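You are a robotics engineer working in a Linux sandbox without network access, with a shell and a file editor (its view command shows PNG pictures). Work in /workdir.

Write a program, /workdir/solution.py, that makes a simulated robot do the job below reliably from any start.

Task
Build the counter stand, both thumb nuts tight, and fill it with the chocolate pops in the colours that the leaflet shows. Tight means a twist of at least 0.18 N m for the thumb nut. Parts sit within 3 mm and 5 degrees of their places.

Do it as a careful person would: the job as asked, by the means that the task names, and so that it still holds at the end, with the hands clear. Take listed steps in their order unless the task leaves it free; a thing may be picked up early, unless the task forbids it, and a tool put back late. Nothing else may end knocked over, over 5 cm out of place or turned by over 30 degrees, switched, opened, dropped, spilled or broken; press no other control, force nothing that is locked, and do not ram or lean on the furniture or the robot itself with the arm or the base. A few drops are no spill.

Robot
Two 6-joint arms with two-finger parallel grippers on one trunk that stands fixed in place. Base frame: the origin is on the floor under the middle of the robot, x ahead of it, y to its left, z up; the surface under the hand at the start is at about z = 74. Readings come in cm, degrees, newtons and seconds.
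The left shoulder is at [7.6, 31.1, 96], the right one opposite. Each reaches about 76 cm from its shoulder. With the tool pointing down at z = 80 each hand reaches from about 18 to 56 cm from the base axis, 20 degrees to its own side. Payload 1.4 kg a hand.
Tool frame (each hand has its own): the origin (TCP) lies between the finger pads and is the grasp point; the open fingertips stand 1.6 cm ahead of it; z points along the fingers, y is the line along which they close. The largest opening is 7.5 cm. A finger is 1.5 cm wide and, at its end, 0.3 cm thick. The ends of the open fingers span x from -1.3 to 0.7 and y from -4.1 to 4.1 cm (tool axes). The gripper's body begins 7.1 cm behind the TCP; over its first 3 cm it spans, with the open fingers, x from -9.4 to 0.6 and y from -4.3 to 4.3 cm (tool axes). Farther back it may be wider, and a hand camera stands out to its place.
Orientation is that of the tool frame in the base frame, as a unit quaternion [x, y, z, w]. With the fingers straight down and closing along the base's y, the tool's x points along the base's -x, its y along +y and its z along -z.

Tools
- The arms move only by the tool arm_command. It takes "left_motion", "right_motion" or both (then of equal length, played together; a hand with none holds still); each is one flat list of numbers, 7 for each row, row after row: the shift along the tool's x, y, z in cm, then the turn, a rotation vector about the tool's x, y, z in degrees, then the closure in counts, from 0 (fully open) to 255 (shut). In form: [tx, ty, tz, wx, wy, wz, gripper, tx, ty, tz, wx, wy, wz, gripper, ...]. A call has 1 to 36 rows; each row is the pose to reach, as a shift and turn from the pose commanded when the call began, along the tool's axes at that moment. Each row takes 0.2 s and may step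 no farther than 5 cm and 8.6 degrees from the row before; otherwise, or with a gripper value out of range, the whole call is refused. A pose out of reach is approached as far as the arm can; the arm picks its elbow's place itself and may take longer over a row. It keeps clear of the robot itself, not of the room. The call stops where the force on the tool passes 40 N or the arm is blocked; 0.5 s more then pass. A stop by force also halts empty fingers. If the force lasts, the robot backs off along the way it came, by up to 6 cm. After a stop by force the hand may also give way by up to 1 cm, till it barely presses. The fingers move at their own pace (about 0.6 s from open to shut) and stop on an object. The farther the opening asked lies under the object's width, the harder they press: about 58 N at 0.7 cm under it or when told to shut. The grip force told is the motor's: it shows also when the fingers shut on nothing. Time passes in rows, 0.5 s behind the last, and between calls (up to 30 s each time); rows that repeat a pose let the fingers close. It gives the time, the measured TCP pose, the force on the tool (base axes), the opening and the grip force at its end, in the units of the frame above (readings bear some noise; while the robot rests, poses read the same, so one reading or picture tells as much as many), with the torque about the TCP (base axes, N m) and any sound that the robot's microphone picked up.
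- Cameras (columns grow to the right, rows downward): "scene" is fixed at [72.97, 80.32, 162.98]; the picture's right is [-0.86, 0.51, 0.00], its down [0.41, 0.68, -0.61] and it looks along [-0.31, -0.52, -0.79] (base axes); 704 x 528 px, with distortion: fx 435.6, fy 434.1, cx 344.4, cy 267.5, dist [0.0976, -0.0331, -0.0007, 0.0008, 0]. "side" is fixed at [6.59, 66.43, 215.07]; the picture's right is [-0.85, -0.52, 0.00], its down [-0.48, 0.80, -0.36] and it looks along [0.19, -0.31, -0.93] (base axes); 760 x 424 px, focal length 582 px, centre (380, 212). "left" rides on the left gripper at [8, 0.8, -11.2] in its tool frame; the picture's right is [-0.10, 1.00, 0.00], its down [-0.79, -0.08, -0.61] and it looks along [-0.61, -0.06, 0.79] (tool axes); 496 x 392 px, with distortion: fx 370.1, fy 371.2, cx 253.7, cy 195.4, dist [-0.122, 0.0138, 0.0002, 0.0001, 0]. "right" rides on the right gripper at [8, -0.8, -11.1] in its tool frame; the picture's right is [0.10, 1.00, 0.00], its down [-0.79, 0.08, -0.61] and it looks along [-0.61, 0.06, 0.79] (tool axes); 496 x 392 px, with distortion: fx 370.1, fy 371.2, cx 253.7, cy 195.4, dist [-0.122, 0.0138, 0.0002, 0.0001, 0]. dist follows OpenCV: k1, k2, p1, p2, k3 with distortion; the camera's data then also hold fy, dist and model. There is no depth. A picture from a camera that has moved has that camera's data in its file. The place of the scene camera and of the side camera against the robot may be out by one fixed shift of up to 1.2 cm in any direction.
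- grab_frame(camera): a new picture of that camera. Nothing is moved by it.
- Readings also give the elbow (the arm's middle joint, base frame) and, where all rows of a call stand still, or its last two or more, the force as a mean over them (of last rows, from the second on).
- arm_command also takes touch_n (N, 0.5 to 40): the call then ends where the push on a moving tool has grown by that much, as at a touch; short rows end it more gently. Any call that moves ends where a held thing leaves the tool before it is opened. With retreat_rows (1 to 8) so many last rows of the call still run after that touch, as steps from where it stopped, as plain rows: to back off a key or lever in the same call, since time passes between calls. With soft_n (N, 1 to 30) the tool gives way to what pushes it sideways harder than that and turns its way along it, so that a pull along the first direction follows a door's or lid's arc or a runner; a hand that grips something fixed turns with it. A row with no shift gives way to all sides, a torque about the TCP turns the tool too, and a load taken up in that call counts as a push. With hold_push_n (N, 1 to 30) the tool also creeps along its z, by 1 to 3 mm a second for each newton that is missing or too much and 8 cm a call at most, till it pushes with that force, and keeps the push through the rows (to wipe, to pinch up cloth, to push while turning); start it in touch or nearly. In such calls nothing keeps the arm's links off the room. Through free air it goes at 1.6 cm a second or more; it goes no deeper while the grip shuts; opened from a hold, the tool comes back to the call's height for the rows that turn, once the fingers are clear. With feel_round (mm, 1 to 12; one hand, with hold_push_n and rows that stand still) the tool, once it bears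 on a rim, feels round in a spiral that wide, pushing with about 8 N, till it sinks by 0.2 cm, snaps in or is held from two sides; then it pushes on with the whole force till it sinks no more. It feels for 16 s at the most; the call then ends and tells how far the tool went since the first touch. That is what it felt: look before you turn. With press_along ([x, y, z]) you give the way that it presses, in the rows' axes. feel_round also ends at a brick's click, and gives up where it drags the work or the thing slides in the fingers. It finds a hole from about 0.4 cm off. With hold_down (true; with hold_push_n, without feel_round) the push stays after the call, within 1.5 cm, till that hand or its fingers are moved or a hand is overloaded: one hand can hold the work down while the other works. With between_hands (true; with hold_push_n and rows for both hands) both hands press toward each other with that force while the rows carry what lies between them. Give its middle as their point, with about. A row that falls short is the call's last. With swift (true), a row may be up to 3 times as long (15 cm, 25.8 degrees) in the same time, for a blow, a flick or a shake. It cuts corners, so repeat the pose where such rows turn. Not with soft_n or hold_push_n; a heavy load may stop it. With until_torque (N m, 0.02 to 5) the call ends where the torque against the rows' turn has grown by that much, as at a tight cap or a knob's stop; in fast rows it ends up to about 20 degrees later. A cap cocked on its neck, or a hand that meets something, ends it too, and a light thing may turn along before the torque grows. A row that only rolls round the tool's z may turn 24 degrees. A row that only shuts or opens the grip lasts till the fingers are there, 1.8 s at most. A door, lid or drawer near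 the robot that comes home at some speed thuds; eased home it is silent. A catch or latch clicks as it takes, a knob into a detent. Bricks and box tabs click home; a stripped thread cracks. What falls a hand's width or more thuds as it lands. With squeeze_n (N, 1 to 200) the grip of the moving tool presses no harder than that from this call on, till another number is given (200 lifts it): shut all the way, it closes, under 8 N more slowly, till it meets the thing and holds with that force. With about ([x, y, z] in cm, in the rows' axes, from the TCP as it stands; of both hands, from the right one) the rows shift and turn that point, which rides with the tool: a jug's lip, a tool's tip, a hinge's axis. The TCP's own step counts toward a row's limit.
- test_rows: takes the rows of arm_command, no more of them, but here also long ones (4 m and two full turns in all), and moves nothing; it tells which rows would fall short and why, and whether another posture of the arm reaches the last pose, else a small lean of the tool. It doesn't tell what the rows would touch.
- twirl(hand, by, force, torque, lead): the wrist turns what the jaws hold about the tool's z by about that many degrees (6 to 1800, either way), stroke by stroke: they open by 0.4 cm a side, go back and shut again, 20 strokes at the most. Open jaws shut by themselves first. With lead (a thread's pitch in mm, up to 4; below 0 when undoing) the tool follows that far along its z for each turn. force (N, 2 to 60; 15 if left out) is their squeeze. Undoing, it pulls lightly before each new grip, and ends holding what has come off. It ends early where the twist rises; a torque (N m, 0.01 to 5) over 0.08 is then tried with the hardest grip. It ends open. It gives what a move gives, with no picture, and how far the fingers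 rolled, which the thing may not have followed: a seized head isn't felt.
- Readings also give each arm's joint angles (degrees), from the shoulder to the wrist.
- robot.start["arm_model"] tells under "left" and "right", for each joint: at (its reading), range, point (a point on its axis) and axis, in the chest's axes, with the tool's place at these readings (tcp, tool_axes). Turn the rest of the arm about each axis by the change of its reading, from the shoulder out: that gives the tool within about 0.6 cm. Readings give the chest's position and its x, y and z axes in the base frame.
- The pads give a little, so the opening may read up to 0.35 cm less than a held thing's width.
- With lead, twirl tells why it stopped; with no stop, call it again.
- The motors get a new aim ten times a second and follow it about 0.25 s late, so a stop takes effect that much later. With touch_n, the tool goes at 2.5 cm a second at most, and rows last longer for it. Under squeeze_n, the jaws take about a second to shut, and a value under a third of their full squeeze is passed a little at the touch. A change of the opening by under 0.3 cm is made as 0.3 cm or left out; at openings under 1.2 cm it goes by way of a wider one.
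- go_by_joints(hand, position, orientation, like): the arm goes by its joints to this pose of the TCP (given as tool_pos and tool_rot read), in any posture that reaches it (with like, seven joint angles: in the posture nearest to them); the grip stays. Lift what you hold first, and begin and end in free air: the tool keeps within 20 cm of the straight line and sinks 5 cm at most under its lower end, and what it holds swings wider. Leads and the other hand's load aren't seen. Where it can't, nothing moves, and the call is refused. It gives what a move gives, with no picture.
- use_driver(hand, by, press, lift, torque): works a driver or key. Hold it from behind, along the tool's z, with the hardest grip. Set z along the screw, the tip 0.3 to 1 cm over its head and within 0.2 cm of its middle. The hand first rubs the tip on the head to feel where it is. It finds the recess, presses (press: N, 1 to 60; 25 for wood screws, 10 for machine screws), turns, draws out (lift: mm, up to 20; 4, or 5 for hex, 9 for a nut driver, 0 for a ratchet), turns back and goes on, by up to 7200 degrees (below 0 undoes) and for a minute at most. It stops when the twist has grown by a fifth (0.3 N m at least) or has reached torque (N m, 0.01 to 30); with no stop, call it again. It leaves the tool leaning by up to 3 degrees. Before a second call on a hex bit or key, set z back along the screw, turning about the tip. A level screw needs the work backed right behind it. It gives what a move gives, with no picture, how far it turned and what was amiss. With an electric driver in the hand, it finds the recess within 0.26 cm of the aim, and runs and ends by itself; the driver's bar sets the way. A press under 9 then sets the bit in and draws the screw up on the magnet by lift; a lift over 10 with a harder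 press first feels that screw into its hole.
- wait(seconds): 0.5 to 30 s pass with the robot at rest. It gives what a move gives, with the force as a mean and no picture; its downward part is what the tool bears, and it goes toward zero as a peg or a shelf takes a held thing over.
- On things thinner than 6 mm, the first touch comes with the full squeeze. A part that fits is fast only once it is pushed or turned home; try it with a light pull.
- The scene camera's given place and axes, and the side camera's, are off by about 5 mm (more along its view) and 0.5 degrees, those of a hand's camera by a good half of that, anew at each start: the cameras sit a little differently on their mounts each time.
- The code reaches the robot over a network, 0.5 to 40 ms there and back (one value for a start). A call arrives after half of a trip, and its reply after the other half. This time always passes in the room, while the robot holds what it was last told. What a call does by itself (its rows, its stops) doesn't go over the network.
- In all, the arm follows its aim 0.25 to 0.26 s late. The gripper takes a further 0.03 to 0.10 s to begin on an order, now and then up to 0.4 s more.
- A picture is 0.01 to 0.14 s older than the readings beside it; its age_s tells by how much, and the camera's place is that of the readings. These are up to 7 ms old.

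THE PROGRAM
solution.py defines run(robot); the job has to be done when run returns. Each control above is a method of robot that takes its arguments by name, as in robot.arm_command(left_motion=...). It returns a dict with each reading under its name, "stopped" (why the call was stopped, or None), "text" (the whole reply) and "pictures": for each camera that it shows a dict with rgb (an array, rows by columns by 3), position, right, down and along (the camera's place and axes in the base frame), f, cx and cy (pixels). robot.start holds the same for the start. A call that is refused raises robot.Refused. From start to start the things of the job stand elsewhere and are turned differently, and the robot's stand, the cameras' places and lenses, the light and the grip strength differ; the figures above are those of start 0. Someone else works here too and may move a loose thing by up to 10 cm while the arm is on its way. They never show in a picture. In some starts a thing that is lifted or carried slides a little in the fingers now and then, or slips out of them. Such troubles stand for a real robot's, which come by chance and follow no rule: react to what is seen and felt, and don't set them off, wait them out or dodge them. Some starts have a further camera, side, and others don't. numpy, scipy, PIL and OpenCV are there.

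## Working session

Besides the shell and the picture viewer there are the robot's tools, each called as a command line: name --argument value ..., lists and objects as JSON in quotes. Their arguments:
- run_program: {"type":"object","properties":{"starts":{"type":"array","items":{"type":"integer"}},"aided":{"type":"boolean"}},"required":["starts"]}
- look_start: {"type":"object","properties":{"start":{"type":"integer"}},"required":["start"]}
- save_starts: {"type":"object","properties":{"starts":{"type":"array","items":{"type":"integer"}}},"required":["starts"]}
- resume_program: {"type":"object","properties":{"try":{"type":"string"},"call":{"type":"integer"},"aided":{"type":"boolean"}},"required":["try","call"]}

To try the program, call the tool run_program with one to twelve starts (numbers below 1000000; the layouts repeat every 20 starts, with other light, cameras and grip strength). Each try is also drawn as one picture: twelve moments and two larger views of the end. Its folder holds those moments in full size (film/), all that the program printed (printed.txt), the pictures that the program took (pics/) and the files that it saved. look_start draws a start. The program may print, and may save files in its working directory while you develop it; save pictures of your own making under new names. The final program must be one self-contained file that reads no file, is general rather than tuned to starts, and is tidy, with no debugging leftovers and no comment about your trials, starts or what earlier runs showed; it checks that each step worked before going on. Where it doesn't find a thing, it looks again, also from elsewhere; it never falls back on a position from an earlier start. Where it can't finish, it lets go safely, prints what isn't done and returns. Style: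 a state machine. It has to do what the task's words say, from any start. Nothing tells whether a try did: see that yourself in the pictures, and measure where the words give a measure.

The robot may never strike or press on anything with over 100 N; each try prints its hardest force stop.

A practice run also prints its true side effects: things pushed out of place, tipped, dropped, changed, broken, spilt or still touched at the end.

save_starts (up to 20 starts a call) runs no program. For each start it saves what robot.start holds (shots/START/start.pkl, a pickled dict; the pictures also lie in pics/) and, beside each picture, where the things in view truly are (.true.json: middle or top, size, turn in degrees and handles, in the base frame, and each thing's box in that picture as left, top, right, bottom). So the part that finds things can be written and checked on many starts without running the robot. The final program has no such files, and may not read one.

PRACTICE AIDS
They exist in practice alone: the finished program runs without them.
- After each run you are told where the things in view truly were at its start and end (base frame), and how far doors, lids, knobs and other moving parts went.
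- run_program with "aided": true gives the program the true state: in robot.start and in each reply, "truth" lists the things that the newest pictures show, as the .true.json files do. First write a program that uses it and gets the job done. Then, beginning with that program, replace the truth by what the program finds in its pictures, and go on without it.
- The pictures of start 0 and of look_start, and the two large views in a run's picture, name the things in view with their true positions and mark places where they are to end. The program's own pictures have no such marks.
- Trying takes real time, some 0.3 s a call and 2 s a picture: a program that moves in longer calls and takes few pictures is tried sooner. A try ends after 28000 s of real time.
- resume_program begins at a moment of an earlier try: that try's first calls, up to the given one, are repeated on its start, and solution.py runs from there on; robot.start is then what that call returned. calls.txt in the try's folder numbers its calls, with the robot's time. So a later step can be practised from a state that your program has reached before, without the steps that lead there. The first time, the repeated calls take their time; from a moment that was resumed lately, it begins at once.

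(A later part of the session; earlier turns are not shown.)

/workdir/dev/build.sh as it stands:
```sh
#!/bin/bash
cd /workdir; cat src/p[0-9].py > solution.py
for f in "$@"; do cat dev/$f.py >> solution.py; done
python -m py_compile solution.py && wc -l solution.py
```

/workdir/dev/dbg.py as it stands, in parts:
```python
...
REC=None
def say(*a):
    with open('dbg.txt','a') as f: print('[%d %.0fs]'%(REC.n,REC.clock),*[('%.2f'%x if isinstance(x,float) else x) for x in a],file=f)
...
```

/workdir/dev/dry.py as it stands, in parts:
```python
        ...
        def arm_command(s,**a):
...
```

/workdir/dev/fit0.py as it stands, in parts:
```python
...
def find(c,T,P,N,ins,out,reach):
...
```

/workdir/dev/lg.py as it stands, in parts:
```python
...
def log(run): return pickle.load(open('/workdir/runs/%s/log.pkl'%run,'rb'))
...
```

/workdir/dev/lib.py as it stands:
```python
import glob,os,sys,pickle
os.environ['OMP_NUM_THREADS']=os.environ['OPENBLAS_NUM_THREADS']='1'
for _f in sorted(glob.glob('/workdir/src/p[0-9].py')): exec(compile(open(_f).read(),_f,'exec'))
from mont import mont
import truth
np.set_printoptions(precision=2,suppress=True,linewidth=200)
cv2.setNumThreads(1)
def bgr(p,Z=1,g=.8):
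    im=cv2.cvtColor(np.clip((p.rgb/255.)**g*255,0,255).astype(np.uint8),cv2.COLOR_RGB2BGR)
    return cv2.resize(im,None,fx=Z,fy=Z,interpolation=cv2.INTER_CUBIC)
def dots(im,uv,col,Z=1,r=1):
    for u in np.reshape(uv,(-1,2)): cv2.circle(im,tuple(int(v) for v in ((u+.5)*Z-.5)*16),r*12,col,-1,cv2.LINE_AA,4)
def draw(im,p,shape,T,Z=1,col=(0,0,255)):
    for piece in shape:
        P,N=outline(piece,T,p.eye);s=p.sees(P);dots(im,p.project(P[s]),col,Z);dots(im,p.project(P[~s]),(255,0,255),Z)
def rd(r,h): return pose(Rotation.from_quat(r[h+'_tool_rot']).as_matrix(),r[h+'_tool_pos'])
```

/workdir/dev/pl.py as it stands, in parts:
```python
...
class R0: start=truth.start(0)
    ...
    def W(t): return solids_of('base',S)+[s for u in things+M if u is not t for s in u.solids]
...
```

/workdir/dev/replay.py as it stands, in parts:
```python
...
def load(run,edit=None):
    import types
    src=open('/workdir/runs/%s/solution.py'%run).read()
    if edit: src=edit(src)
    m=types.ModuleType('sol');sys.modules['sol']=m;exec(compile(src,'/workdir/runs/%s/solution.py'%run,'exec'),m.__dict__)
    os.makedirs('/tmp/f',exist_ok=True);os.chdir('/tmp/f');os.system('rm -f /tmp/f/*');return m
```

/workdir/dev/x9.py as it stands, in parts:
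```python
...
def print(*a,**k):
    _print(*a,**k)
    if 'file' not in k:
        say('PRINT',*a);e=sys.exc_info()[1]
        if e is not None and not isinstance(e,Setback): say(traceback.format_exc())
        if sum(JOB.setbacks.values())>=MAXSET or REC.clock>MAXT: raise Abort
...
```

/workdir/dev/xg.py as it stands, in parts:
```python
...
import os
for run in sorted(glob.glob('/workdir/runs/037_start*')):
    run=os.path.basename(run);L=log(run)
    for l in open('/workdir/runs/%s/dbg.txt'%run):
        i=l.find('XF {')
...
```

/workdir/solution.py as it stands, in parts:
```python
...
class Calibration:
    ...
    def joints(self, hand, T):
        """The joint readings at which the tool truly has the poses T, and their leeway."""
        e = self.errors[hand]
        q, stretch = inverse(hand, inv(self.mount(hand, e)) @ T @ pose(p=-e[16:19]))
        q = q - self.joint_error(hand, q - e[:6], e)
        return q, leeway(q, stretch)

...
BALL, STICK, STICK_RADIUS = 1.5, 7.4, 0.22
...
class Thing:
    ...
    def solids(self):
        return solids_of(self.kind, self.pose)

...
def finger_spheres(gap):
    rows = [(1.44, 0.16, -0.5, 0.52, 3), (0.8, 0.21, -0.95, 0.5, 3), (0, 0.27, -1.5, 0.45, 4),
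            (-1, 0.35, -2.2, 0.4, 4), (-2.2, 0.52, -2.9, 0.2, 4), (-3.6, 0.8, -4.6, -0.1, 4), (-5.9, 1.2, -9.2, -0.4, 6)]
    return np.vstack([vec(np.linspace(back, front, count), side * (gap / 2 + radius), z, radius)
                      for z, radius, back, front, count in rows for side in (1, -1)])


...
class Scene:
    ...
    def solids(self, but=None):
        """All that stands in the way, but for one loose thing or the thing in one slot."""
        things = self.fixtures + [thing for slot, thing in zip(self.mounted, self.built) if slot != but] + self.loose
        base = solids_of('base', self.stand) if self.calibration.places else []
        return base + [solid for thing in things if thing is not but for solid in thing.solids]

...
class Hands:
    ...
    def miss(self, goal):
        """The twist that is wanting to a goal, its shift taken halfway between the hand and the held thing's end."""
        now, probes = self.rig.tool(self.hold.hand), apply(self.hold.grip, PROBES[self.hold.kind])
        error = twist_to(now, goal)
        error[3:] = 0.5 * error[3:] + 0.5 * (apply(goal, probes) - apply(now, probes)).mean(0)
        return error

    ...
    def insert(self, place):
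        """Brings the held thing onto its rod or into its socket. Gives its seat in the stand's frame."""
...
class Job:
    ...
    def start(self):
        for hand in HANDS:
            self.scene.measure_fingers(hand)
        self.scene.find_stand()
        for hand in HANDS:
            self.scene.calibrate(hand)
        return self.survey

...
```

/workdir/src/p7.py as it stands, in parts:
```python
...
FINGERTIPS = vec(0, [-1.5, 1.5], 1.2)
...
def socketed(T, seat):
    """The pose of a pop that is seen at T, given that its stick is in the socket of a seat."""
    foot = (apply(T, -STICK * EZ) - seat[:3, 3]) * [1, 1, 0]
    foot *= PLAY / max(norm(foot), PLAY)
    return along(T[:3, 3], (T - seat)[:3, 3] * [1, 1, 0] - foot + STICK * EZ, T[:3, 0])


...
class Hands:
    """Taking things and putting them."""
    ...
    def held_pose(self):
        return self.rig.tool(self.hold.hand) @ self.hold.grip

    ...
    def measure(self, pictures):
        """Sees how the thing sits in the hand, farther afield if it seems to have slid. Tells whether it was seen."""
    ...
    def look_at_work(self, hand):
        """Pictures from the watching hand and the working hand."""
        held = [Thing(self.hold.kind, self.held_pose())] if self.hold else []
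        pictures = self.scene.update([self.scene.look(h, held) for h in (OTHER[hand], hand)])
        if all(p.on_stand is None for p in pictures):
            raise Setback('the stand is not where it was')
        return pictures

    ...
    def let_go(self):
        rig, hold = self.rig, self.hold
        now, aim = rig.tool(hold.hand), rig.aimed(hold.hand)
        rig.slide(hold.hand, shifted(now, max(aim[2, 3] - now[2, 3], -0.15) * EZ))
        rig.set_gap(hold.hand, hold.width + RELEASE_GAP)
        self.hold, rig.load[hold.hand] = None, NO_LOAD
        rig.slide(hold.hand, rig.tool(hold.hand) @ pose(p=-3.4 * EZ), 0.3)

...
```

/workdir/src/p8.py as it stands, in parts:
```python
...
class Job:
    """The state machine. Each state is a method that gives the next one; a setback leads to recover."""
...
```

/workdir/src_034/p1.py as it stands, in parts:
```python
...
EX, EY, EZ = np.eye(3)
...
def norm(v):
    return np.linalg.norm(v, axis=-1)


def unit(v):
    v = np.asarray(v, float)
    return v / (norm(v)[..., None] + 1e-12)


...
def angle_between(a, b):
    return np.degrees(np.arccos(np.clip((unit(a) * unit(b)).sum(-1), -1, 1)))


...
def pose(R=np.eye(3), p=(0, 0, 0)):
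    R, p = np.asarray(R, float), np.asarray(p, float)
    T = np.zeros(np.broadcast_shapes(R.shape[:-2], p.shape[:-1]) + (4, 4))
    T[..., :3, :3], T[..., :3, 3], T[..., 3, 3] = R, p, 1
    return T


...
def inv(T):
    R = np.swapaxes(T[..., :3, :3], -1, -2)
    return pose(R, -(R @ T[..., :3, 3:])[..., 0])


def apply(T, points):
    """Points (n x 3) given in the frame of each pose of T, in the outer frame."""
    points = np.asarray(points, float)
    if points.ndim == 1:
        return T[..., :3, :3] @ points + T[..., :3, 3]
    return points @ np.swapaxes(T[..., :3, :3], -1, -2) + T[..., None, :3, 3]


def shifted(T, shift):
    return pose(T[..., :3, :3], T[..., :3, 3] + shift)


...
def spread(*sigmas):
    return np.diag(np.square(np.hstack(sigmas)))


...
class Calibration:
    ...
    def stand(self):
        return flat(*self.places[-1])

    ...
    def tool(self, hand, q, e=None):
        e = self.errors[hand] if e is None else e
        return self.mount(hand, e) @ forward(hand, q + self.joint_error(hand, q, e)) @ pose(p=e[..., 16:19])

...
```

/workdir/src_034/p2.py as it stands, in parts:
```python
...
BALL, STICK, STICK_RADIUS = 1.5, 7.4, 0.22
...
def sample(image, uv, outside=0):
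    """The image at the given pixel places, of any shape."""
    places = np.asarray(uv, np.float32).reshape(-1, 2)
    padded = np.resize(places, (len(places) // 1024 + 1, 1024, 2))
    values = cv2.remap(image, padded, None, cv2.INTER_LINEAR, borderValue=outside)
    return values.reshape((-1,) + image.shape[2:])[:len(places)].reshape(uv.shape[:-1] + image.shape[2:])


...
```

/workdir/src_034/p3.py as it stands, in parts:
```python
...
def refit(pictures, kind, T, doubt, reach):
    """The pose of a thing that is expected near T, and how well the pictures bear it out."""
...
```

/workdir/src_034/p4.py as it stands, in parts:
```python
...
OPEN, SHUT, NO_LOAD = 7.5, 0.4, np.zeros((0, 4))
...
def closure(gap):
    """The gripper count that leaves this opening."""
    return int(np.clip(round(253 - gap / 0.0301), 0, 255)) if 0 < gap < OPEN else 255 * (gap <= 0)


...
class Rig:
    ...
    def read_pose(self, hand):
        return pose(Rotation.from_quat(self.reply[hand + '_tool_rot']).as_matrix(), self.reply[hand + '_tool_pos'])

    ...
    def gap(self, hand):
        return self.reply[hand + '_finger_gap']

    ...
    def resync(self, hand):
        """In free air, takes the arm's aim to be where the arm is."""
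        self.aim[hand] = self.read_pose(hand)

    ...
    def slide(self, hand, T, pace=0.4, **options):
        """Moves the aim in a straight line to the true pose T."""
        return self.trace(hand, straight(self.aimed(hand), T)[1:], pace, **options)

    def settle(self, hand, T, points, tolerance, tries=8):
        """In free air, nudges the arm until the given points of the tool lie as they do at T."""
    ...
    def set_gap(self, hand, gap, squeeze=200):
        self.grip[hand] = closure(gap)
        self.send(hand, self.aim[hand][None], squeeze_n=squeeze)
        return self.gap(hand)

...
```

```bash
cd /workdir; cat > dev/x17.py <<'E'
MAXT=9000
import random
CELLS=[(d,st) for d in(0.12,0.0,-0.12) for st in(0,1)];CYCLES=6
def now_true(P):
    T=[t for t in REC.log[-1][2].get('truth') or [] if 'pop' in t['name'] and norm(np.subtract(t['centre'],P-2.95*EZ))<3]
    return T[0]['tilt'] if T else -1
def stand_up(H,seat):
    rig,scene,hold,hand=H.rig,H.scene,H.hold,H.hold.hand;rnd=random.Random(int(scene.stand[0,3]*1000)+REC.n)
    if not hold.by_ball: return H.let_go()
    order=(rnd.sample(CELLS,len(CELLS))*3)[:CYCLES];base=rig.tool(hand)
    def where(T):
        d=(T-scene.stand@seat)[:3,3];return [round(float(v),2) for v in(d@y,d@f,d[2])]
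    def see(T):
        return socketed(refit(H.look_at_work(hand),hold.kind,T,spread([4]*3,[.4,.4,.15]),18)[0],scene.stand@seat)
    for count,(delta,stepwise) in enumerate(order):
        REC.mark=n0=REC.n;s=rnd.choice([-1,1]);H.hold=hold
        y=s*unit(base[:3,1]*[1,1,0]);f=np.cross(y,EZ)
        def goal(offset): return shifted(base,(scene.stand@seat)[:3,3]+offset-apply(base,hold.grip[:3,3]))
        rig.resync(hand)
        if not count: rig.slide(hand,goal(.45*EZ),.2)
        for attempt in range(3):
            rig.settle(hand,goal(.5*y+.2*EZ),hold.grip[None,:3,3],.08,4)
            H.measure(H.look_at_work(hand));T=socketed(H.held_pose(),scene.stand@seat);w=where(T)
            if .35<w[0]<.7 and abs(w[1])<.12 and .03<w[2]<.5: break
        P=T[:3,3];w0=w;a0=now_true(P);rig.resync(hand)
        rig.set_gap(hand,4.9,3);a1=now_true(P);H.hold=None;rig.load[hand]=NO_LOAD
        rig.settle(hand,goal((delta-.27)*y),hold.grip[None,:3,3],.08,4)
        T=see(T);w1=where(T);a2=now_true(P)
        foot=apply(T,-STICK*EZ)*[1,1,0]+(scene.stand@seat)[2,3]*EZ+delta*y
        t=rig.tool(hand);G=2*(1.5+(foot-apply(t,hold.grip[:3,3]))@t[:3,1]*s);G=float(np.clip(G,3.05,4.4));rig.resync(hand)
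        if stepwise:
            gaps=[g for g in G+.31*np.arange(5,-1,-1) if g<4.6];rig.grip[hand]=closure(G)
            rig.reply=rig.robot.arm_command(**{hand+'_motion':[v for g in gaps for v in[0.]*6+[float(closure(g))]]},squeeze_n=3);g=rig.gap(hand)
        else: g=rig.set_gap(hand,G,3)
        a3=now_true(P);t1=rig.tool(hand);T=see(T);w2=where(T)
        rig.set_gap(hand,4.6,3);a4=now_true(P);t2=rig.tool(hand);T=see(T);w3=where(T)
        say('XF',repr(dict(delta=delta,step=stepwise,yt=round(float(np.degrees(np.arcsin(s*t[2,1])))),zt=round(float(angle_between(t[:3,2],-EZ))),w0=w0,w1=w1,w2=w2,w3=w3,G=round(G,2),g=g,pad=hold.grip[:3,3].round(2).tolist(),
            arm1=round(float(norm((t1-t)[:3,3])),2),arm2=round(float(norm((t2-t1)[:3,3])),2),true=[a0,a1,a2,a3,a4],calls=REC.n-n0,count=count,hand=hand)))
        if count==len(order)-1: break
        rig.settle(hand,shifted(base,T[:3,3]-apply(base,.6*EZ)),FINGERTIPS,.2,1)
        hold.gap=rig.set_gap(hand,0,5);hold.grip=inv(rig.tool(hand))@T;hold.grip[1,3]=0
    H.hold,rig.load[hand]=None,NO_LOAD
    rig.slide(hand,rig.tool(hand)@pose(p=-3.4*EZ),.2)
Hands.stand_up=stand_up
_f=Job.survey
def _survey(j):
    r=_f(j);j.slots=[s for s in j.slots if s.x<0][:2];j.awkward=[];return r
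Job.survey=_survey;Job.check=lambda j:j.finish
E
cat > dev/xf2.py <<'E'
import sys,glob,numpy as np
for f in sorted(glob.glob(f'/workdir/runs/{sys.argv[1]}_start*/dbg.txt')):
    for l in open(f):
        i=l.find('XF {')
        if i>=0:
            d=eval(l[i+3:].replace('np.float64',''));print(f.split('/')[3][-3:],' '.join(f'{k}={v}'.replace(', ',' ') for k,v in d.items() if k not in('hand','pad','count')))
        elif 'PRINT' in l or 'Error' in l: print(l.strip()[:150])
E
dev/build.sh dbg x9 x17; grep -n "def closure" -A5 src/p*.py
```

```text
2843 solution.py
src/p4.py:149:def closure(gap):
src/p4.py-150-    """The gripper count that leaves this opening."""
src/p4.py-151-    return int(np.clip(round(253 - gap / 0.0301), 0, 255)) if 0 < gap < OPEN else 255 * (gap <= 0)
src/p4.py-152-
src/p4.py-153-
src/p4.py-154-def straight(A, B, step=0.5):
```

run_program --starts '[426,438]' --aided true

```text
start 426: the program ran to its end; ended at 563 s after 538 calls; force stops 0; side effects: none; picture: runs/038_start426/film.png
truly, at the start (base frame, cm): stand base middle [48.0, 29.3, 78.7], turned -90.0 degrees; stand shelf middle [34.9, 26.0, 76.6], turned -84.0 degrees; wooden pillar middle [58.9, 37.8, 76.5], turned 8.0 degrees; wooden pillar middle [45.6, -23.9, 76.5], turned -63.0 degrees; milk chocolate pop middle [59.7, 30.8, 74.9], turned 15.0 degrees; white chocolate pop middle [63.7, 1.2, 74.9], turned 7.0 degrees; ruby chocolate pop middle [62.5, 14.9, 74.9], turned -58.0 degrees; milk chocolate pop middle [40.8, 47.9, 76.2], turned -150.0 degrees; white chocolate pop middle [46.0, 73.3, 74.9], turned 9.0 degrees; ruby chocolate pop middle [38.6, -1.1, 74.9], turned -101.0 degrees; milk chocolate pop middle [72.4, 54.3, 74.9], turned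 9.0 degrees; white chocolate pop middle [66.5, 53.9, 74.9], turned -140.0 degrees; ruby chocolate pop middle [48.3, -15.7, 74.9], turned -88.0 degrees; thumb nut middle [29.4, 48.7, 74.8], turned 9.0 degrees; thumb nut middle [47.5, 7.1, 74.8], turned -116.0 degrees; drying block middle [46.5, -7.5, 75.3], turned -90.0 degrees
truly, at the end (base frame, cm): stand base middle [48.0, 29.3, 78.7], turned -90.0 degrees; stand shelf middle [34.9, 26.0, 76.6], turned -84.0 degrees; wooden pillar middle [58.9, 37.8, 76.5], turned 8.0 degrees; wooden pillar middle [45.6, -23.9, 76.5], turned -63.0 degrees; milk chocolate pop middle [44.2, 40.1, 80.6], turned 37.0 degrees; white chocolate pop middle [63.7, 1.2, 74.9], turned 7.0 degrees; ruby chocolate pop middle [62.5, 14.9, 74.9], turned -58.0 degrees; milk chocolate pop middle [40.8, 47.9, 76.2], turned -150.0 degrees; white chocolate pop middle [43.6, 18.8, 80.6], turned -13.0 degrees; ruby chocolate pop middle [38.6, -1.1, 74.9], turned -101.0 degrees; milk chocolate pop middle [72.4, 54.3, 74.9], turned 9.0 degrees; white chocolate pop middle [66.5, 53.9, 74.9], turned -140.0 degrees; ruby chocolate pop middle [48.3, -15.7, 74.9], turned -88.0 degrees; thumb nut middle [29.4, 48.7, 74.8], turned 9.0 degrees; thumb nut middle [47.5, 7.1, 74.8], turned -116.0 degrees; drying block middle [46.5, 57.5, 75.3], turned -90.0 degrees
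The stand is built and filled.

start 438: the program ran to its end; ended at 600 s after 569 calls; force stops 0; side effects: none; picture: runs/038_start438/film.png
truly, at the start (base frame, cm): stand base middle [43.8, 16.5, 78.7], turned -89.0 degrees; stand shelf middle [30.6, 16.1, 76.6], turned -90.0 degrees; wooden pillar middle [55.1, 24.5, 76.5], turned 5.0 degrees; wooden pillar middle [34.9, -31.5, 76.5], turned 142.0 degrees; milk chocolate pop middle [58.0, 35.7, 74.9], turned 45.0 degrees; white chocolate pop middle [62.2, -2.0, 74.9], turned -54.0 degrees; ruby chocolate pop middle [31.7, -5.1, 74.9], turned -128.0 degrees; milk chocolate pop middle [32.1, 38.6, 74.9], turned -119.0 degrees; white chocolate pop middle [63.9, 43.7, 74.9], turned -177.0 degrees; ruby chocolate pop middle [53.7, -28.3, 74.9], turned 134.0 degrees; milk chocolate pop middle [32.0, 55.5, 74.9], turned 106.0 degrees; white chocolate pop middle [43.1, 58.8, 74.9], turned 134.0 degrees; ruby chocolate pop middle [46.5, -5.0, 74.9], turned -5.0 degrees; thumb nut middle [45.6, 36.8, 74.8], turned -130.0 degrees; thumb nut middle [48.5, -3.5, 74.8], turned 94.0 degrees; drying block middle [41.5, 47.5, 75.3], turned -90.0 degrees
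truly, at the end (base frame, cm): stand base middle [44.0, 16.5, 78.7], turned -89.0 degrees; stand shelf middle [30.6, 16.1, 76.6], turned -90.0 degrees; wooden pillar middle [55.1, 24.5, 76.5], turned 5.0 degrees; wooden pillar middle [34.9, -31.5, 76.5], turned 142.0 degrees; milk chocolate pop middle [58.0, 35.7, 74.9], turned 45.0 degrees; white chocolate pop middle [39.7, 5.8, 80.6], turned -147.0 degrees; ruby chocolate pop middle [31.7, -5.1, 74.9], turned -128.0 degrees; milk chocolate pop middle [39.7, 11.1, 80.7], turned -4.0 degrees; white chocolate pop middle [63.9, 43.7, 74.9], turned -177.0 degrees; ruby chocolate pop middle [53.7, -28.3, 74.9], turned 134.0 degrees; milk chocolate pop middle [32.0, 55.5, 74.9], turned 106.0 degrees; white chocolate pop middle [43.1, 58.8, 74.9], turned 134.0 degrees; ruby chocolate pop middle [46.5, -5.0, 74.9], turned -5.0 degrees; thumb nut middle [45.6, 36.8, 74.8], turned -130.0 degrees; thumb nut middle [48.5, -3.5, 74.8], turned 94.0 degrees; drying block middle [41.5, 47.5, 75.3], turned -90.0 degrees
The stand is built and filled.
```

```bash
cd /workdir; python3 dev/xf2.py 038
```

```text
426 delta=0.12 step=0 yt=11 zt=40 w0=[0.4 0.06 0.1] w1=[0.52 0.07 0.1] w2=[-0.18 0.6 0.09] w3=[-0.16 0.59 0.1] G=3.26 g=3.31 arm1=0.13 arm2=0.08 true=[4 5 5 5 5] calls=22
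426 delta=0.0 step=1 yt=11 zt=41 w0=[0.52 0.05 0.14] w1=[0.64 0.03 0.09] w2=[-0.34 0.12 0.08] w3=[-0.33 0.11 0.11] G=3.37 g=3.31 arm1=0.11 arm2=0.05 true=[5 6 6 2 2] calls=24
426 delta=0.0 step=0 yt=11 zt=41 w0=[0.58 0.08 0.04] w1=[0.63 0.06 0.08] w2=[-0.06 0.61 0.15] w3=[-0.14 0.53 0.11] G=3.38 g=3.38 arm1=0.1 arm2=0.11 true=[6 6 6 5 5] calls=27
426 delta=0.12 step=1 yt=-11 zt=41 w0=[0.4 0.1 0.22] w1=[0.67 0.16 0.04] w2=[-0.41 0.27 0.17] w3=[-0.36 0.33 0.1] G=3.76 g=3.53 arm1=0.1 arm2=0.06 true=[3 6 6 4 4] calls=36
426 delta=-0.12 step=1 yt=11 zt=41 w0=[0.41 -0.0 0.14] w1=[0.5 -0.06 0.11] w2=[-0.48 -0.37 -0.28] w3=[-0.57 -0.43 0.05] G=3.46 g=3.38 arm1=0.15 arm2=0.1 true=[4 5 5 6 6] calls=25
426 delta=-0.12 step=0 yt=11 zt=41 w0=[0.48 -0.03 0.1] w1=[0.54 -0.12 0.1] w2=[-0.08 -0.49 -0.26] w3=[-0.35 -0.33 0.07] G=3.44 g=3.2 arm1=0.12 arm2=0.06 true=[5 6 5 4 4] calls=23
426 delta=0.12 step=0 yt=-35 zt=49 w0=[0.45 0.1 0.15] w1=[0.46 0.38 0.13] w2=[-0.05 0.62 0.16] w3=[-0.04 0.63 0.15] G=3.43 g=3.24 arm1=0.11 arm2=0.03 true=[3 4 4 6 6] calls=29
426 delta=-0.12 step=0 yt=35 zt=49 w0=[0.48 -0.02 0.25] w1=[0.5 -0.0 0.13] w2=[0.29 -0.72 -0.32] w3=[-0.4 -0.6 0.14] G=3.42 g=3.2 arm1=0.07 arm2=0.05 true=[5 6 6 5 6] calls=27
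426 delta=0.12 step=1 yt=35 zt=49 w0=[0.46 -0.11 0.3] w1=[0.52 -0.12 0.14] w2=[-0.32 0.5 0.43] w3=[-0.41 0.48 0.14] G=3.29 g=3.2 arm1=0.07 arm2=0.06 true=[5 6 6 5 5] calls=25
426 delta=-0.12 step=1 yt=-35 zt=49 w0=[0.59 -0.06 0.17] w1=[0.57 -0.11 0.12] w2=[0.02 -0.57 0.65] w3=[-0.31 -0.52 0.15] G=3.59 g=3.64 arm1=0.11 arm2=0.08 true=[4 4 4 6 6] calls=25
426 delta=0.0 step=1 yt=35 zt=49 w0=[0.52 -0.06 0.16] w1=[0.53 -0.09 0.1] w2=[-0.2 -0.41 0.15] w3=[-0.2 -0.41 0.17] G=3.24 g=3.31 arm1=0.06 arm2=0.1 true=[6 6 6 3 3] calls=28
426 delta=0.0 step=0 yt=-35 zt=49 w0=[0.49 -0.03 0.22] w1=[0.58 -0.04 0.12] w2=[-0.14 -0.31 0.66] w3=[-0.54 -0.23 0.11] G=3.65 g=3.53 arm1=0.14 arm2=0.15 true=[3 4 4 6 6] calls=26
[538 563s] PRINT The stand is built and filled.
438 delta=-0.12 step=0 yt=-15 zt=42 w0=[0.51 -0.18 0.11] w1=[0.62 -0.18 0.05] w2=[-0.42 -0.4 0.04] w3=[-0.45 -0.42 0.04] G=3.64 g=3.5 arm1=0.19 arm2=0.03 true=[4 5 5 6 6] calls=33
438 delta=-0.12 step=1 yt=15 zt=41 w0=[0.4 -0.02 0.09] w1=[0.57 0.01 0.07] w2=[-0.26 -0.02 0.07] w3=[-0.26 -0.02 0.07] G=3.41 g=3.38 arm1=0.15 arm2=0.03 true=[4 6 5 2 2] calls=29
438 delta=0.12 step=1 yt=15 zt=41 w0=[0.4 0.03 0.15] w1=[0.61 0.08 0.06] w2=[0.1 0.69 0.07] w3=[0.09 0.66 0.05] G=3.27 g=3.19 arm1=0.17 arm2=0.04 true=[4 6 6 6 6] calls=29
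438 delta=0.0 step=1 yt=-15 zt=41 w0=[0.44 -0.03 0.22] w1=[0.72 0.0 0.04] w2=[0.28 -0.12 0.05] w3=[0.27 -0.15 0.08] G=3.71 g=3.53 arm1=0.31 arm2=0.03 true=[3 6 6 2 2] calls=27
438 delta=0.12 step=0 yt=-14 zt=41 w0=[0.43 -0.07 0.33] w1=[0.44 -0.1 0.07] w2=[0.16 -0.56 0.05] w3=[0.15 -0.58 0.06] G=3.53 g=3.53 arm1=0.22 arm2=0.08 true=[3 3 3 5 5] calls=23
438 delta=0.0 step=0 yt=15 zt=41 w0=[0.4 -0.09 0.17] w1=[0.63 -0.06 0.06] w2=[-0.25 -0.66 0.02] w3=[-0.24 -0.65 0.03] G=3.37 g=3.31 arm1=0.32 arm2=0.05 true=[4 6 6 6 6] calls=29
438 delta=-0.12 step=0 yt=-18 zt=46 w0=[0.49 0.09 0.22] w1=[0.73 0.08 0.12] w2=[-0.21 0.49 0.17] w3=[-0.22 0.44 0.1] G=3.25 g=3.31 arm1=0.1 arm2=0.05 true=[4 6 6 5 5] calls=36
438 delta=0.0 step=0 yt=-19 zt=46 w0=[0.39 0.09 0.22] w1=[0.46 -0.05 0.07] w2=[-0.24 0.51 0.01] w3=[-0.31 0.48 0.11] G=3.68 g=3.61 arm1=0.17 arm2=0.04 true=[3 3 3 5 5] calls=25
438 delta=0.12 step=1 yt=-18 zt=46 w0=[0.51 -0.03 0.17] w1=[0.49 -0.16 0.07] w2=[-0.03 -0.38 0.12] w3=[-0.03 -0.39 0.11] G=3.46 g=3.31 arm1=0.18 arm2=0.03 true=[4 4 4 3 3] calls=32
438 delta=0.12 step=0 yt=19 zt=46 w0=[0.57 -0.07 0.18] w1=[0.66 -0.03 0.08] w2=[-0.05 0.59 0.37] w3=[0.06 0.57 0.1] G=3.37 g=3.23 arm1=0.11 arm2=0.04 true=[5 6 6 5 5] calls=36
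438 delta=0.0 step=1 yt=-19 zt=46 w0=[0.4 -0.09 0.35] w1=[0.67 -0.17 0.14] w2=[-0.08 -0.55 0.1] w3=[-0.26 -0.5 0.09] G=3.29 g=3.31 arm1=0.02 arm2=0.04 true=[3 6 6 5 5] calls=21
438 delta=-0.12 step=1 yt=19 zt=46 w0=[0.32 -0.04 0.32] w1=[0.68 -0.02 0.06] w2=[-0.0 0.16 -0.28] w3=[-0.44 0.1 0.05] G=3.17 g=3.23 arm1=0.05 arm2=0.03 true=[3 6 6 3 3] calls=36
[569 600s] PRINT The stand is built and filled.
```

```bash
cd /workdir; cat > dev/xr.py <<'E'
from lg import *
import os
R=[]
for run in sorted(glob.glob('/workdir/runs/037_start*')):
    run=os.path.basename(run);L=log(run)
    for l in open('/workdir/runs/%s/dbg.txt'%run):
        i=l.find('XF {')
        if i<0: continue
        d=eval(l[i+3:].replace('np.float64',''));n=int(l[1:].split()[0]);hand=d['hand']
        m=next(m for m in range(n-1,0,-1) if hand+'_tool_rot' in L[m][2])
        from scipy.spatial.transform import Rotation as Ro
        M=Ro.from_quat(L[m][2][hand+'_tool_rot']).as_matrix();y=unit(M[:,1]*[1,1,0]);f=np.cross(y,EZ)
        if norm(d['arm2'])>.45: continue
        R.append([d['true'][2],d['dy'],d['df'],np.dot(d['ball'],y),np.dot(d['ball'],f),d['ball'][2],np.dot(d['arm2'],y),np.dot(d['arm2'],f),d['arm2'][2],d['yt'],d['zt'],d['g'],d['F'],d['pad'][0],d['pad'][2],d['cage'],d['sq'],d['lean'],d['true'][0],abs(d['yt']),norm(d['arm2']),d['count']])
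R=np.array(R);N='tilt dy df by bf bz ay af az yt zt g F px pz cage sq lean t0 |yt| |a| count'.split();print(len(R),np.bincount(R[:,0].astype(int).clip(0)))
C=np.corrcoef(R.T)
for k in range(3): print(N[k],' '.join('%s:%.2f'%(N[j],C[k,j]) for j in range(3,len(N)) if abs(C[k,j])>.15))
for name,edges in(('bz',[-1,.08,.14,.2,.28,1]),('g',[0,2.83,2.88,2.94,2.99,4]),('|a|',[0,.07,.12,.2,1])):
    j=N.index(name);print(name,[(a,int(((R[:,j]>=a)&(R[:,j]<b)&(R[:,0]<=1)).sum()),int(((R[:,j]>=a)&(R[:,j]<b)&(R[:,0]<=2)).sum()),int(((R[:,j]>=a)&(R[:,j]<b)).sum())) for a,b in zip(edges,edges[1:])])
print(np.abs(R[:,1]).mean(),np.abs(R[:,2]).mean())
E
cd dev; python3 xr.py
```

```text
90 [ 7 11 17 10 10 17 18]
tilt bf:-0.22 af:-0.16 t0:0.24
dy bf:0.16 ay:-0.22 zt:-0.20 pz:-0.19 lean:0.33
df by:0.20 ay:-0.16 t0:-0.20
bz [(-1, 3, 3, 8), (0.08, 5, 7, 21), (0.14, 5, 9, 26), (0.2, 3, 7, 17), (0.28, 2, 9, 18)]
g [(0, 4, 8, 21), (2.83, 4, 11, 24), (2.88, 7, 9, 26), (2.94, 1, 4, 15), (2.99, 2, 3, 4)]
|a| [(0, 6, 6, 16), (0.07, 2, 5, 25), (0.12, 5, 14, 30), (0.2, 5, 10, 19)]
0.27277777777777773 0.24355555555555553
```

```bash
cd /workdir; grep -n "def hand_spheres" -B3 -A22 src/p*.py | cut -d- -f3- ; grep -n "RELEASE_GAP\b" src/p[1-6].py | head -3; sed -n '/def put(self)/,/def put_aside/p' src/p8.py
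```

```text
              block(flat(-2, 0), 14, 14, 55, 80)]


src/p4.py:129:def hand_spheres(hand, gap):
    camera = np.append(apply(camera_mount(hand), [0, 0, -1]), 1.8)
    return np.vstack([finger_spheres(gap), PALM_SPHERES, camera])


def link_spheres(hand, q):
    """Spheres over the upper arm (the first four), the forearm and the wrist."""
    frames = joint_frames(hand, q)
    return np.concatenate([
        place_spheres(frames[1], vec(0, 0, [0, 8, 16, 24], 4.8)),
        place_spheres(frames[2], vec([3, 9, 15, 20, 24.5], 0, 6, 4.2)),
        place_spheres(frames[3], vec([4, 7.4, 7.4], 0, [3, 4.5, 0], [3.5, 3.8, 3.5]))], -2)


# ------------------------------------------------------------------------------ driving the arms

OPEN, SHUT, NO_LOAD = 7.5, 0.4, np.zeros((0, 4))
PARKED = {hand: np.array([55.0 * SIDE[hand], -25, 15, 65, 0, 0]) for hand in HANDS}


def closure(gap):
    """The gripper count that leaves this opening."""
    return int(np.clip(round(253 - gap / 0.0301), 0, 255)) if 0 < gap < OPEN else 255 * (gap <= 0)
src/p5.py:13:SPARE_GAP, STROKE_GAP, RELEASE_GAP, BACK_OFF, HOVER = 1.3, 1.1, 0.8, 4.0, 2.0
src/p5.py:136:            final = totals[batch] + self.tightness(hand, ways[batch], widths[which[batch]] + RELEASE_GAP, solids, least)
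src/p5.py:190:        own, fingers = spheres_of(hold.kind), place_spheres(inv(hold.grip), finger_spheres(hold.width + RELEASE_GAP))
    def put(self):
        """Puts the held thing in its place. One that slips out right over it may have fallen in, which recover looks into."""
        scene, hands, slot, hand, place = self.scene, self.hands, self.slot, self.hands.hold.hand, self.place(self.slot)
        if hands.plan_put(place) is None:
            return self.put_aside
        try:
            seat = hands.insert(place)
            if slot.kind in FLAVOURS:
                hands.stand_up(seat)
            else:
                hands.let_go()
        except Setback:
            if not hands.holding() and norm((self.rig.tool(hand) - place.pose)[:2, 3]) < 4:
                scene.mounted[slot] = Thing(slot.kind, inv(scene.stand) @ place.pose)
            raise
        scene.mounted[slot] = Thing(slot.kind, seat)
        self.confirm(slot, seat, hands.look_at_work(hand))
        if slot.kind != 'nut':
            self.done.add(slot)
        return self.choose

    def put_aside(self):
```

```bash
cd /workdir; grep -n "def finger_spheres" -B14 -A14 src/p4.py | cut -d- -f2- | cut -c1-170
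```

```text
def in_sight(eyes, points, solids, spare=0.2):
    """Which eyes (n x 3) have a free line to which points (m x 3)."""
    steps = np.array([0.8, 1.3, 1.9, 2.6, 3.4, 4.3, 5.3, 6.4, 7.6, 9, 10.5, 12, 14, 16, 18, 20, 23, 26])
    lines = eyes[:, None] - points
    probes = points[:, None] + unit(lines)[:, :, None] * np.minimum(steps, norm(lines)[..., None])[..., None]
    return clearance(np.concatenate([probes, np.full(probes.shape[:-1] + (1,), spare)], -1), solids, 0) > 0


def place_spheres(T, spheres):
    centres = apply(T, spheres[:, :3])
    return np.concatenate([centres, np.broadcast_to(spheres[:, 3:], centres.shape[:-1] + (1,))], -1)


113:def finger_spheres(gap):
    rows = [(1.44, 0.16, -0.5, 0.52, 3), (0.8, 0.21, -0.95, 0.5, 3), (0, 0.27, -1.5, 0.45, 4),
            (-1, 0.35, -2.2, 0.4, 4), (-2.2, 0.52, -2.9, 0.2, 4), (-3.6, 0.8, -4.6, -0.1, 4), (-5.9, 1.2, -9.2, -0.4, 6)]
    return np.vstack([vec(np.linspace(back, front, count), side * (gap / 2 + radius), z, radius)
                      for z, radius, back, front, count in rows for side in (1, -1)])


PALM_SPHERES = np.vstack([
    grid(np.linspace(-8.3, -0.5, 4), np.linspace(-3.3, 3.3, 4), [-8.2], [1.4]),
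    vec(-4.4, 0, [-11, -14, -17], 3.2), [[-8, 0, -10, 2.2]], vec([0.5, 2.2, 3.9, 5.6], 0, -12, 0.9)])

# The slab under the shoulders, with the distance that the arms keep from it; the mast; the head.
ROBOT_BODY = [block(flat(-2, 0), 17, 42.6, 6, 12)._replace(radius=2.3), post(flat(-8, 0), 0, 0, 5, 0, 75),
              block(flat(-2, 0), 14, 14, 55, 80)]
```

```bash
cd /workdir; cat > dev/x18.py <<'E'
MAXT=9000
import random
CELLS=[(g,p,o) for g in(1.9,2.4) for p in(0.012,0.04) for o in(0,1)];CYCLES=4
def now_true(P):
    T=[t for t in REC.log[-1][2].get('truth') or [] if 'pop' in t['name'] and norm(np.subtract(t['centre'],P-2.95*EZ))<3]
    return T[0]['tilt'] if T else -1
def notch(ahead,gap):
    spheres=finger_spheres(gap);tip=spheres[np.argmax(spheres[:3,:3]@ahead),:3]*[1,0,1];lines=spheres[:,:3]-tip
    depths=(BALL+spheres[:,3])**2-norm(np.cross(lines,ahead))**2
    return tip+ahead*(lines@ahead+np.sqrt(np.abs(depths)))[depths>0].max()
def stand_up(H,seat):
    rig,scene,hold,hand=H.rig,H.scene,H.hold,H.hold.hand;rnd=random.Random(int(scene.stand[0,3]*1000)+REC.n)
    if not hold.by_ball: return H.let_go()
    order=(rnd.sample(CELLS,len(CELLS))*3)[:CYCLES];base=rig.tool(hand)
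    f=unit(np.cross(base[:3,1],EZ));f*=np.sign(f@base[:3,2]);y=np.cross(EZ,f);u=base[:3,:3].T@f
    def where(T):
        d=(T-scene.stand@seat)[:3,3];return [round(float(v),2) for v in(d@f,d@y)]
    def see(T):
        return socketed(refit(H.look_at_work(hand),hold.kind,T,spread([4]*3,[.4,.4,.15]),18)[0],scene.stand@seat)
    def goal(point,offset): return shifted(base,(scene.stand@seat)[:3,3]+offset-apply(base,point))
    for count,(gap,pace,opens) in enumerate(order):
        REC.mark=n0=REC.n;H.hold=hold;ball=hold.grip[:3,3];P=(scene.stand@seat)[:3,3]
        rig.resync(hand)
        if not count: rig.slide(hand,goal(ball,.45*EZ-.3*f),.2)
        rig.settle(hand,goal(ball,.2*EZ-.5*f),ball[None],.12,2);a0=now_true(P)
        rig.set_gap(hand,4.0,3);a1=now_true(P);H.hold=None;rig.load[hand]=NO_LOAD
        N=notch(u,gap)+[0,ball[1],0];start=goal(N,-1.1*f)
        room=float(rig.room(hand,rig.calibration.joints(hand,start[None])[0],scene.solids(),4.0,NO_LOAD).min())
        if room<-.1:
            say('NOROOM',room);break
        rig.settle(hand,start,N[None],.2,1);rig.set_gap(hand,gap,3)
        T=see(shifted(scene.stand@seat,-.5*f));W=[where(T)];A=[now_true(P)];B=[]
        for k in range(5):
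            now=rig.tool(hand);togo=-.33-where(T)[0] if not k else .06-where(T)[0]
            target=goal(N,-.4*f) if not k else goal(N,((apply(now,N)-(scene.stand@seat)[:3,3])@f+togo)*f)
            rig.resync(hand);rig.slide(hand,target,pace)
            for j in range(2):
                now=rig.tool(hand);miss=apply(target,N)-apply(now,N)
                if miss@f<.05 and abs(miss@y)<.06: break
                rig.resync(hand);rig.slide(hand,shifted(now,.8*miss*[1,1,.5]),pace)
            T=see(T);W.append(where(T));A.append(now_true(P));d=T[:3,3]-apply(rig.tool(hand),N);B.append([round(float(v),2) for v in(d@f,d@y)])
            if where(T)[0]>-.04 or abs(where(T)[1])>.4: break
        if opens: rig.set_gap(hand,4.0,3)
        else:
            rig.resync(hand);rig.slide(hand,shifted(rig.tool(hand),-1*f),.1);rig.set_gap(hand,4.0,3)
        T=see(T);a3=now_true(P)
        say('XF',repr(dict(gap=gap,pace=pace,op=opens,yt=round(float(np.degrees(np.arcsin(base[2,1])))),zt=round(float(angle_between(base[:3,2],-EZ))*np.sign(u[0])),room=round(room,1),rel=[a0,a1],W=W,B=B,A=A,end=where(T),true=a3,calls=REC.n-n0,count=count,hand=hand)))
        if count==len(order)-1: break
        rig.settle(hand,shifted(base,T[:3,3]-apply(base,.6*EZ)),FINGERTIPS,.2,1)
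        hold.gap=rig.set_gap(hand,0,5);hold.grip=inv(rig.tool(hand))@T;hold.grip[1,3]=ball[1]
    H.hold,rig.load[hand]=None,NO_LOAD
    rig.slide(hand,rig.tool(hand)@pose(p=-3.4*EZ),.2)
Hands.stand_up=stand_up
_f=Job.survey
def _survey(j):
    r=_f(j);j.slots=[s for s in j.slots if s.x<0][:2];j.awkward=[];return r
Job.survey=_survey;Job.check=lambda j:j.finish
E
sed -i "s/elif 'PRINT' in l or 'Error' in l/elif 'NOROOM' in l or 'PRINT' in l and 'built and' not in l or 'Error' in l/" dev/xf2.py
dev/build.sh dbg x9 x18; cat dev/dry.py | head -30; python3 - <<'E'
import sys;sys.path.insert(0,'/workdir')
import solution as S,numpy as np
for t in(15,30,45,60):
  for s in(1,-1):
    u=np.array([s*np.cos(np.radians(t)),0,np.sin(np.radians(t))]);print(t*s,S.notch(u,1.9).round(2),S.notch(u,2.4).round(2))
E
```

```text
2852 solution.py
"""dry run of the built solution.py with a kinematic mock robot and perfect sight"""
import sys,os,types,time
import pl,truth,numpy as np
def dry(k):
    m=types.ModuleType('sol');sys.modules['sol']=m;exec(compile(open('/workdir/solution.py').read(),'/workdir/solution.py','exec'),m.__dict__)
    d='/tmp/dry%d'%k;os.makedirs(d,exist_ok=True);os.chdir(d);os.system('rm -f %s/*'%d);m.overlay=lambda *a:None;m.snap=lambda *a:None
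    S,things=pl.world(k);things=[m.Thing(t.kind,t.pose) for t in things];J=[];start=truth.start(k)
    class Mock:
        Refused=KeyError
        def __init__(s): s.start=start;s.r={a:b for a,b in start.items() if a!='pictures'};s.r['stopped']=None;s.r['text']='';s.wound=0
        def wait(s,seconds): s.r['clock']+=seconds;return dict(s.r)
        def grab_frame(s,camera): return dict(s.r,pictures={camera:start['pictures'][camera]})
        def arm_command(s,**a):
            h=[h for h in m.HANDS if h+'_motion' in a][0];rows=np.reshape(a[h+'_motion'],(-1,7));j=J[0]
            P=m.pose(m.rot(np.vstack([np.zeros(3),rows[:,3:6]])),np.vstack([np.zeros(3),rows[:,:3]]));t=m.twist_to(P[:-1],P[1:])
            assert m.norm(t[:,3:]).max()<=5 and m.norm(t[:,:3]).max()<=8.6,'step'
            T=pl.rd(s.r,h)@P[-1];s.r[h+'_tool_pos']=T[:3,3];s.r[h+'_tool_rot']=m.Rotation.from_matrix(T[:3,:3]).as_quat();s.r['clock']+=.2*len(rows)+.5
            nut=j.slot in j.scene.mounted and j.slot.kind=='nut';g=rows[-1,6]
            s.r[h+'_finger_gap']=(2.8 if nut else j.plan.width-.1) if g==255 else (253-g)*.0301
            if nut and g==255: s.wound+=m.norm(rows[-1,3:6])
            if not nut: s.wound=0
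            s.r[h+'_moment']=[0,0,.04+.045*max(s.wound-600,0)*(g==255)];return dict(s.r)
    init=m.Job.__init__;m.Job.__init__=lambda j,r:(J.append(j),init(j,r))[1]
    def first(j):
        for h in m.HANDS: j.rig.set_gap(h,m.SHUT);j.rig.picture(h)
        j.scene.calibration.new_place(20,np.array([S[0,3],S[1,3],m.bearing(S[:3,0])]));j.scene.loose=[t for t in things if t.kind in m.SMALL or t.kind=='shelf']
        j.scene.fixtures=[t for t in things if t not in j.scene.loose];j.scene.leaflet=[t.pose for t in things if t.kind=='leaflet'][0]
        j.scene.spots=m.grid(np.arange(-16,18,1.5),np.arange(-55,55,1.5),[m.TABLE])+S[:3,3]*[1,1,0];return j.survey
    m.Job.start=first;m.Scene.sweep=m.Scene.take_stock=m.Scene.find_stand=lambda *a:None
    m.Scene.read_leaflet=lambda s:'ruby milk white ruby milk white ruby milk white'.split()
15 [1.71 0.   1.76] [1.44 0.   1.69]
-15 [-1.74  0.    1.77] [-1.42  0.    1.69]
30 [1.59 0.   2.06] [1.34 0.   1.92]
-30 [-1.57  0.    2.06] [-1.32  0.    1.92]
45 [1.39 0.   2.31] [1.19 0.   2.11]
-45 [-1.37  0.    2.31] [-1.17  0.    2.11]
60 [1.14 0.   2.51] [1.   0.   2.26]
-60 [-1.12  0.    2.51] [-0.98  0.    2.26]
```

```bash
cd /workdir; sed -i 's/start=goal(N,-1.1\*f)/start=goal(N,-1.3*f)/' dev/x18.py; dev/build.sh dbg x9 x18
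```

```text
2852 solution.py
```

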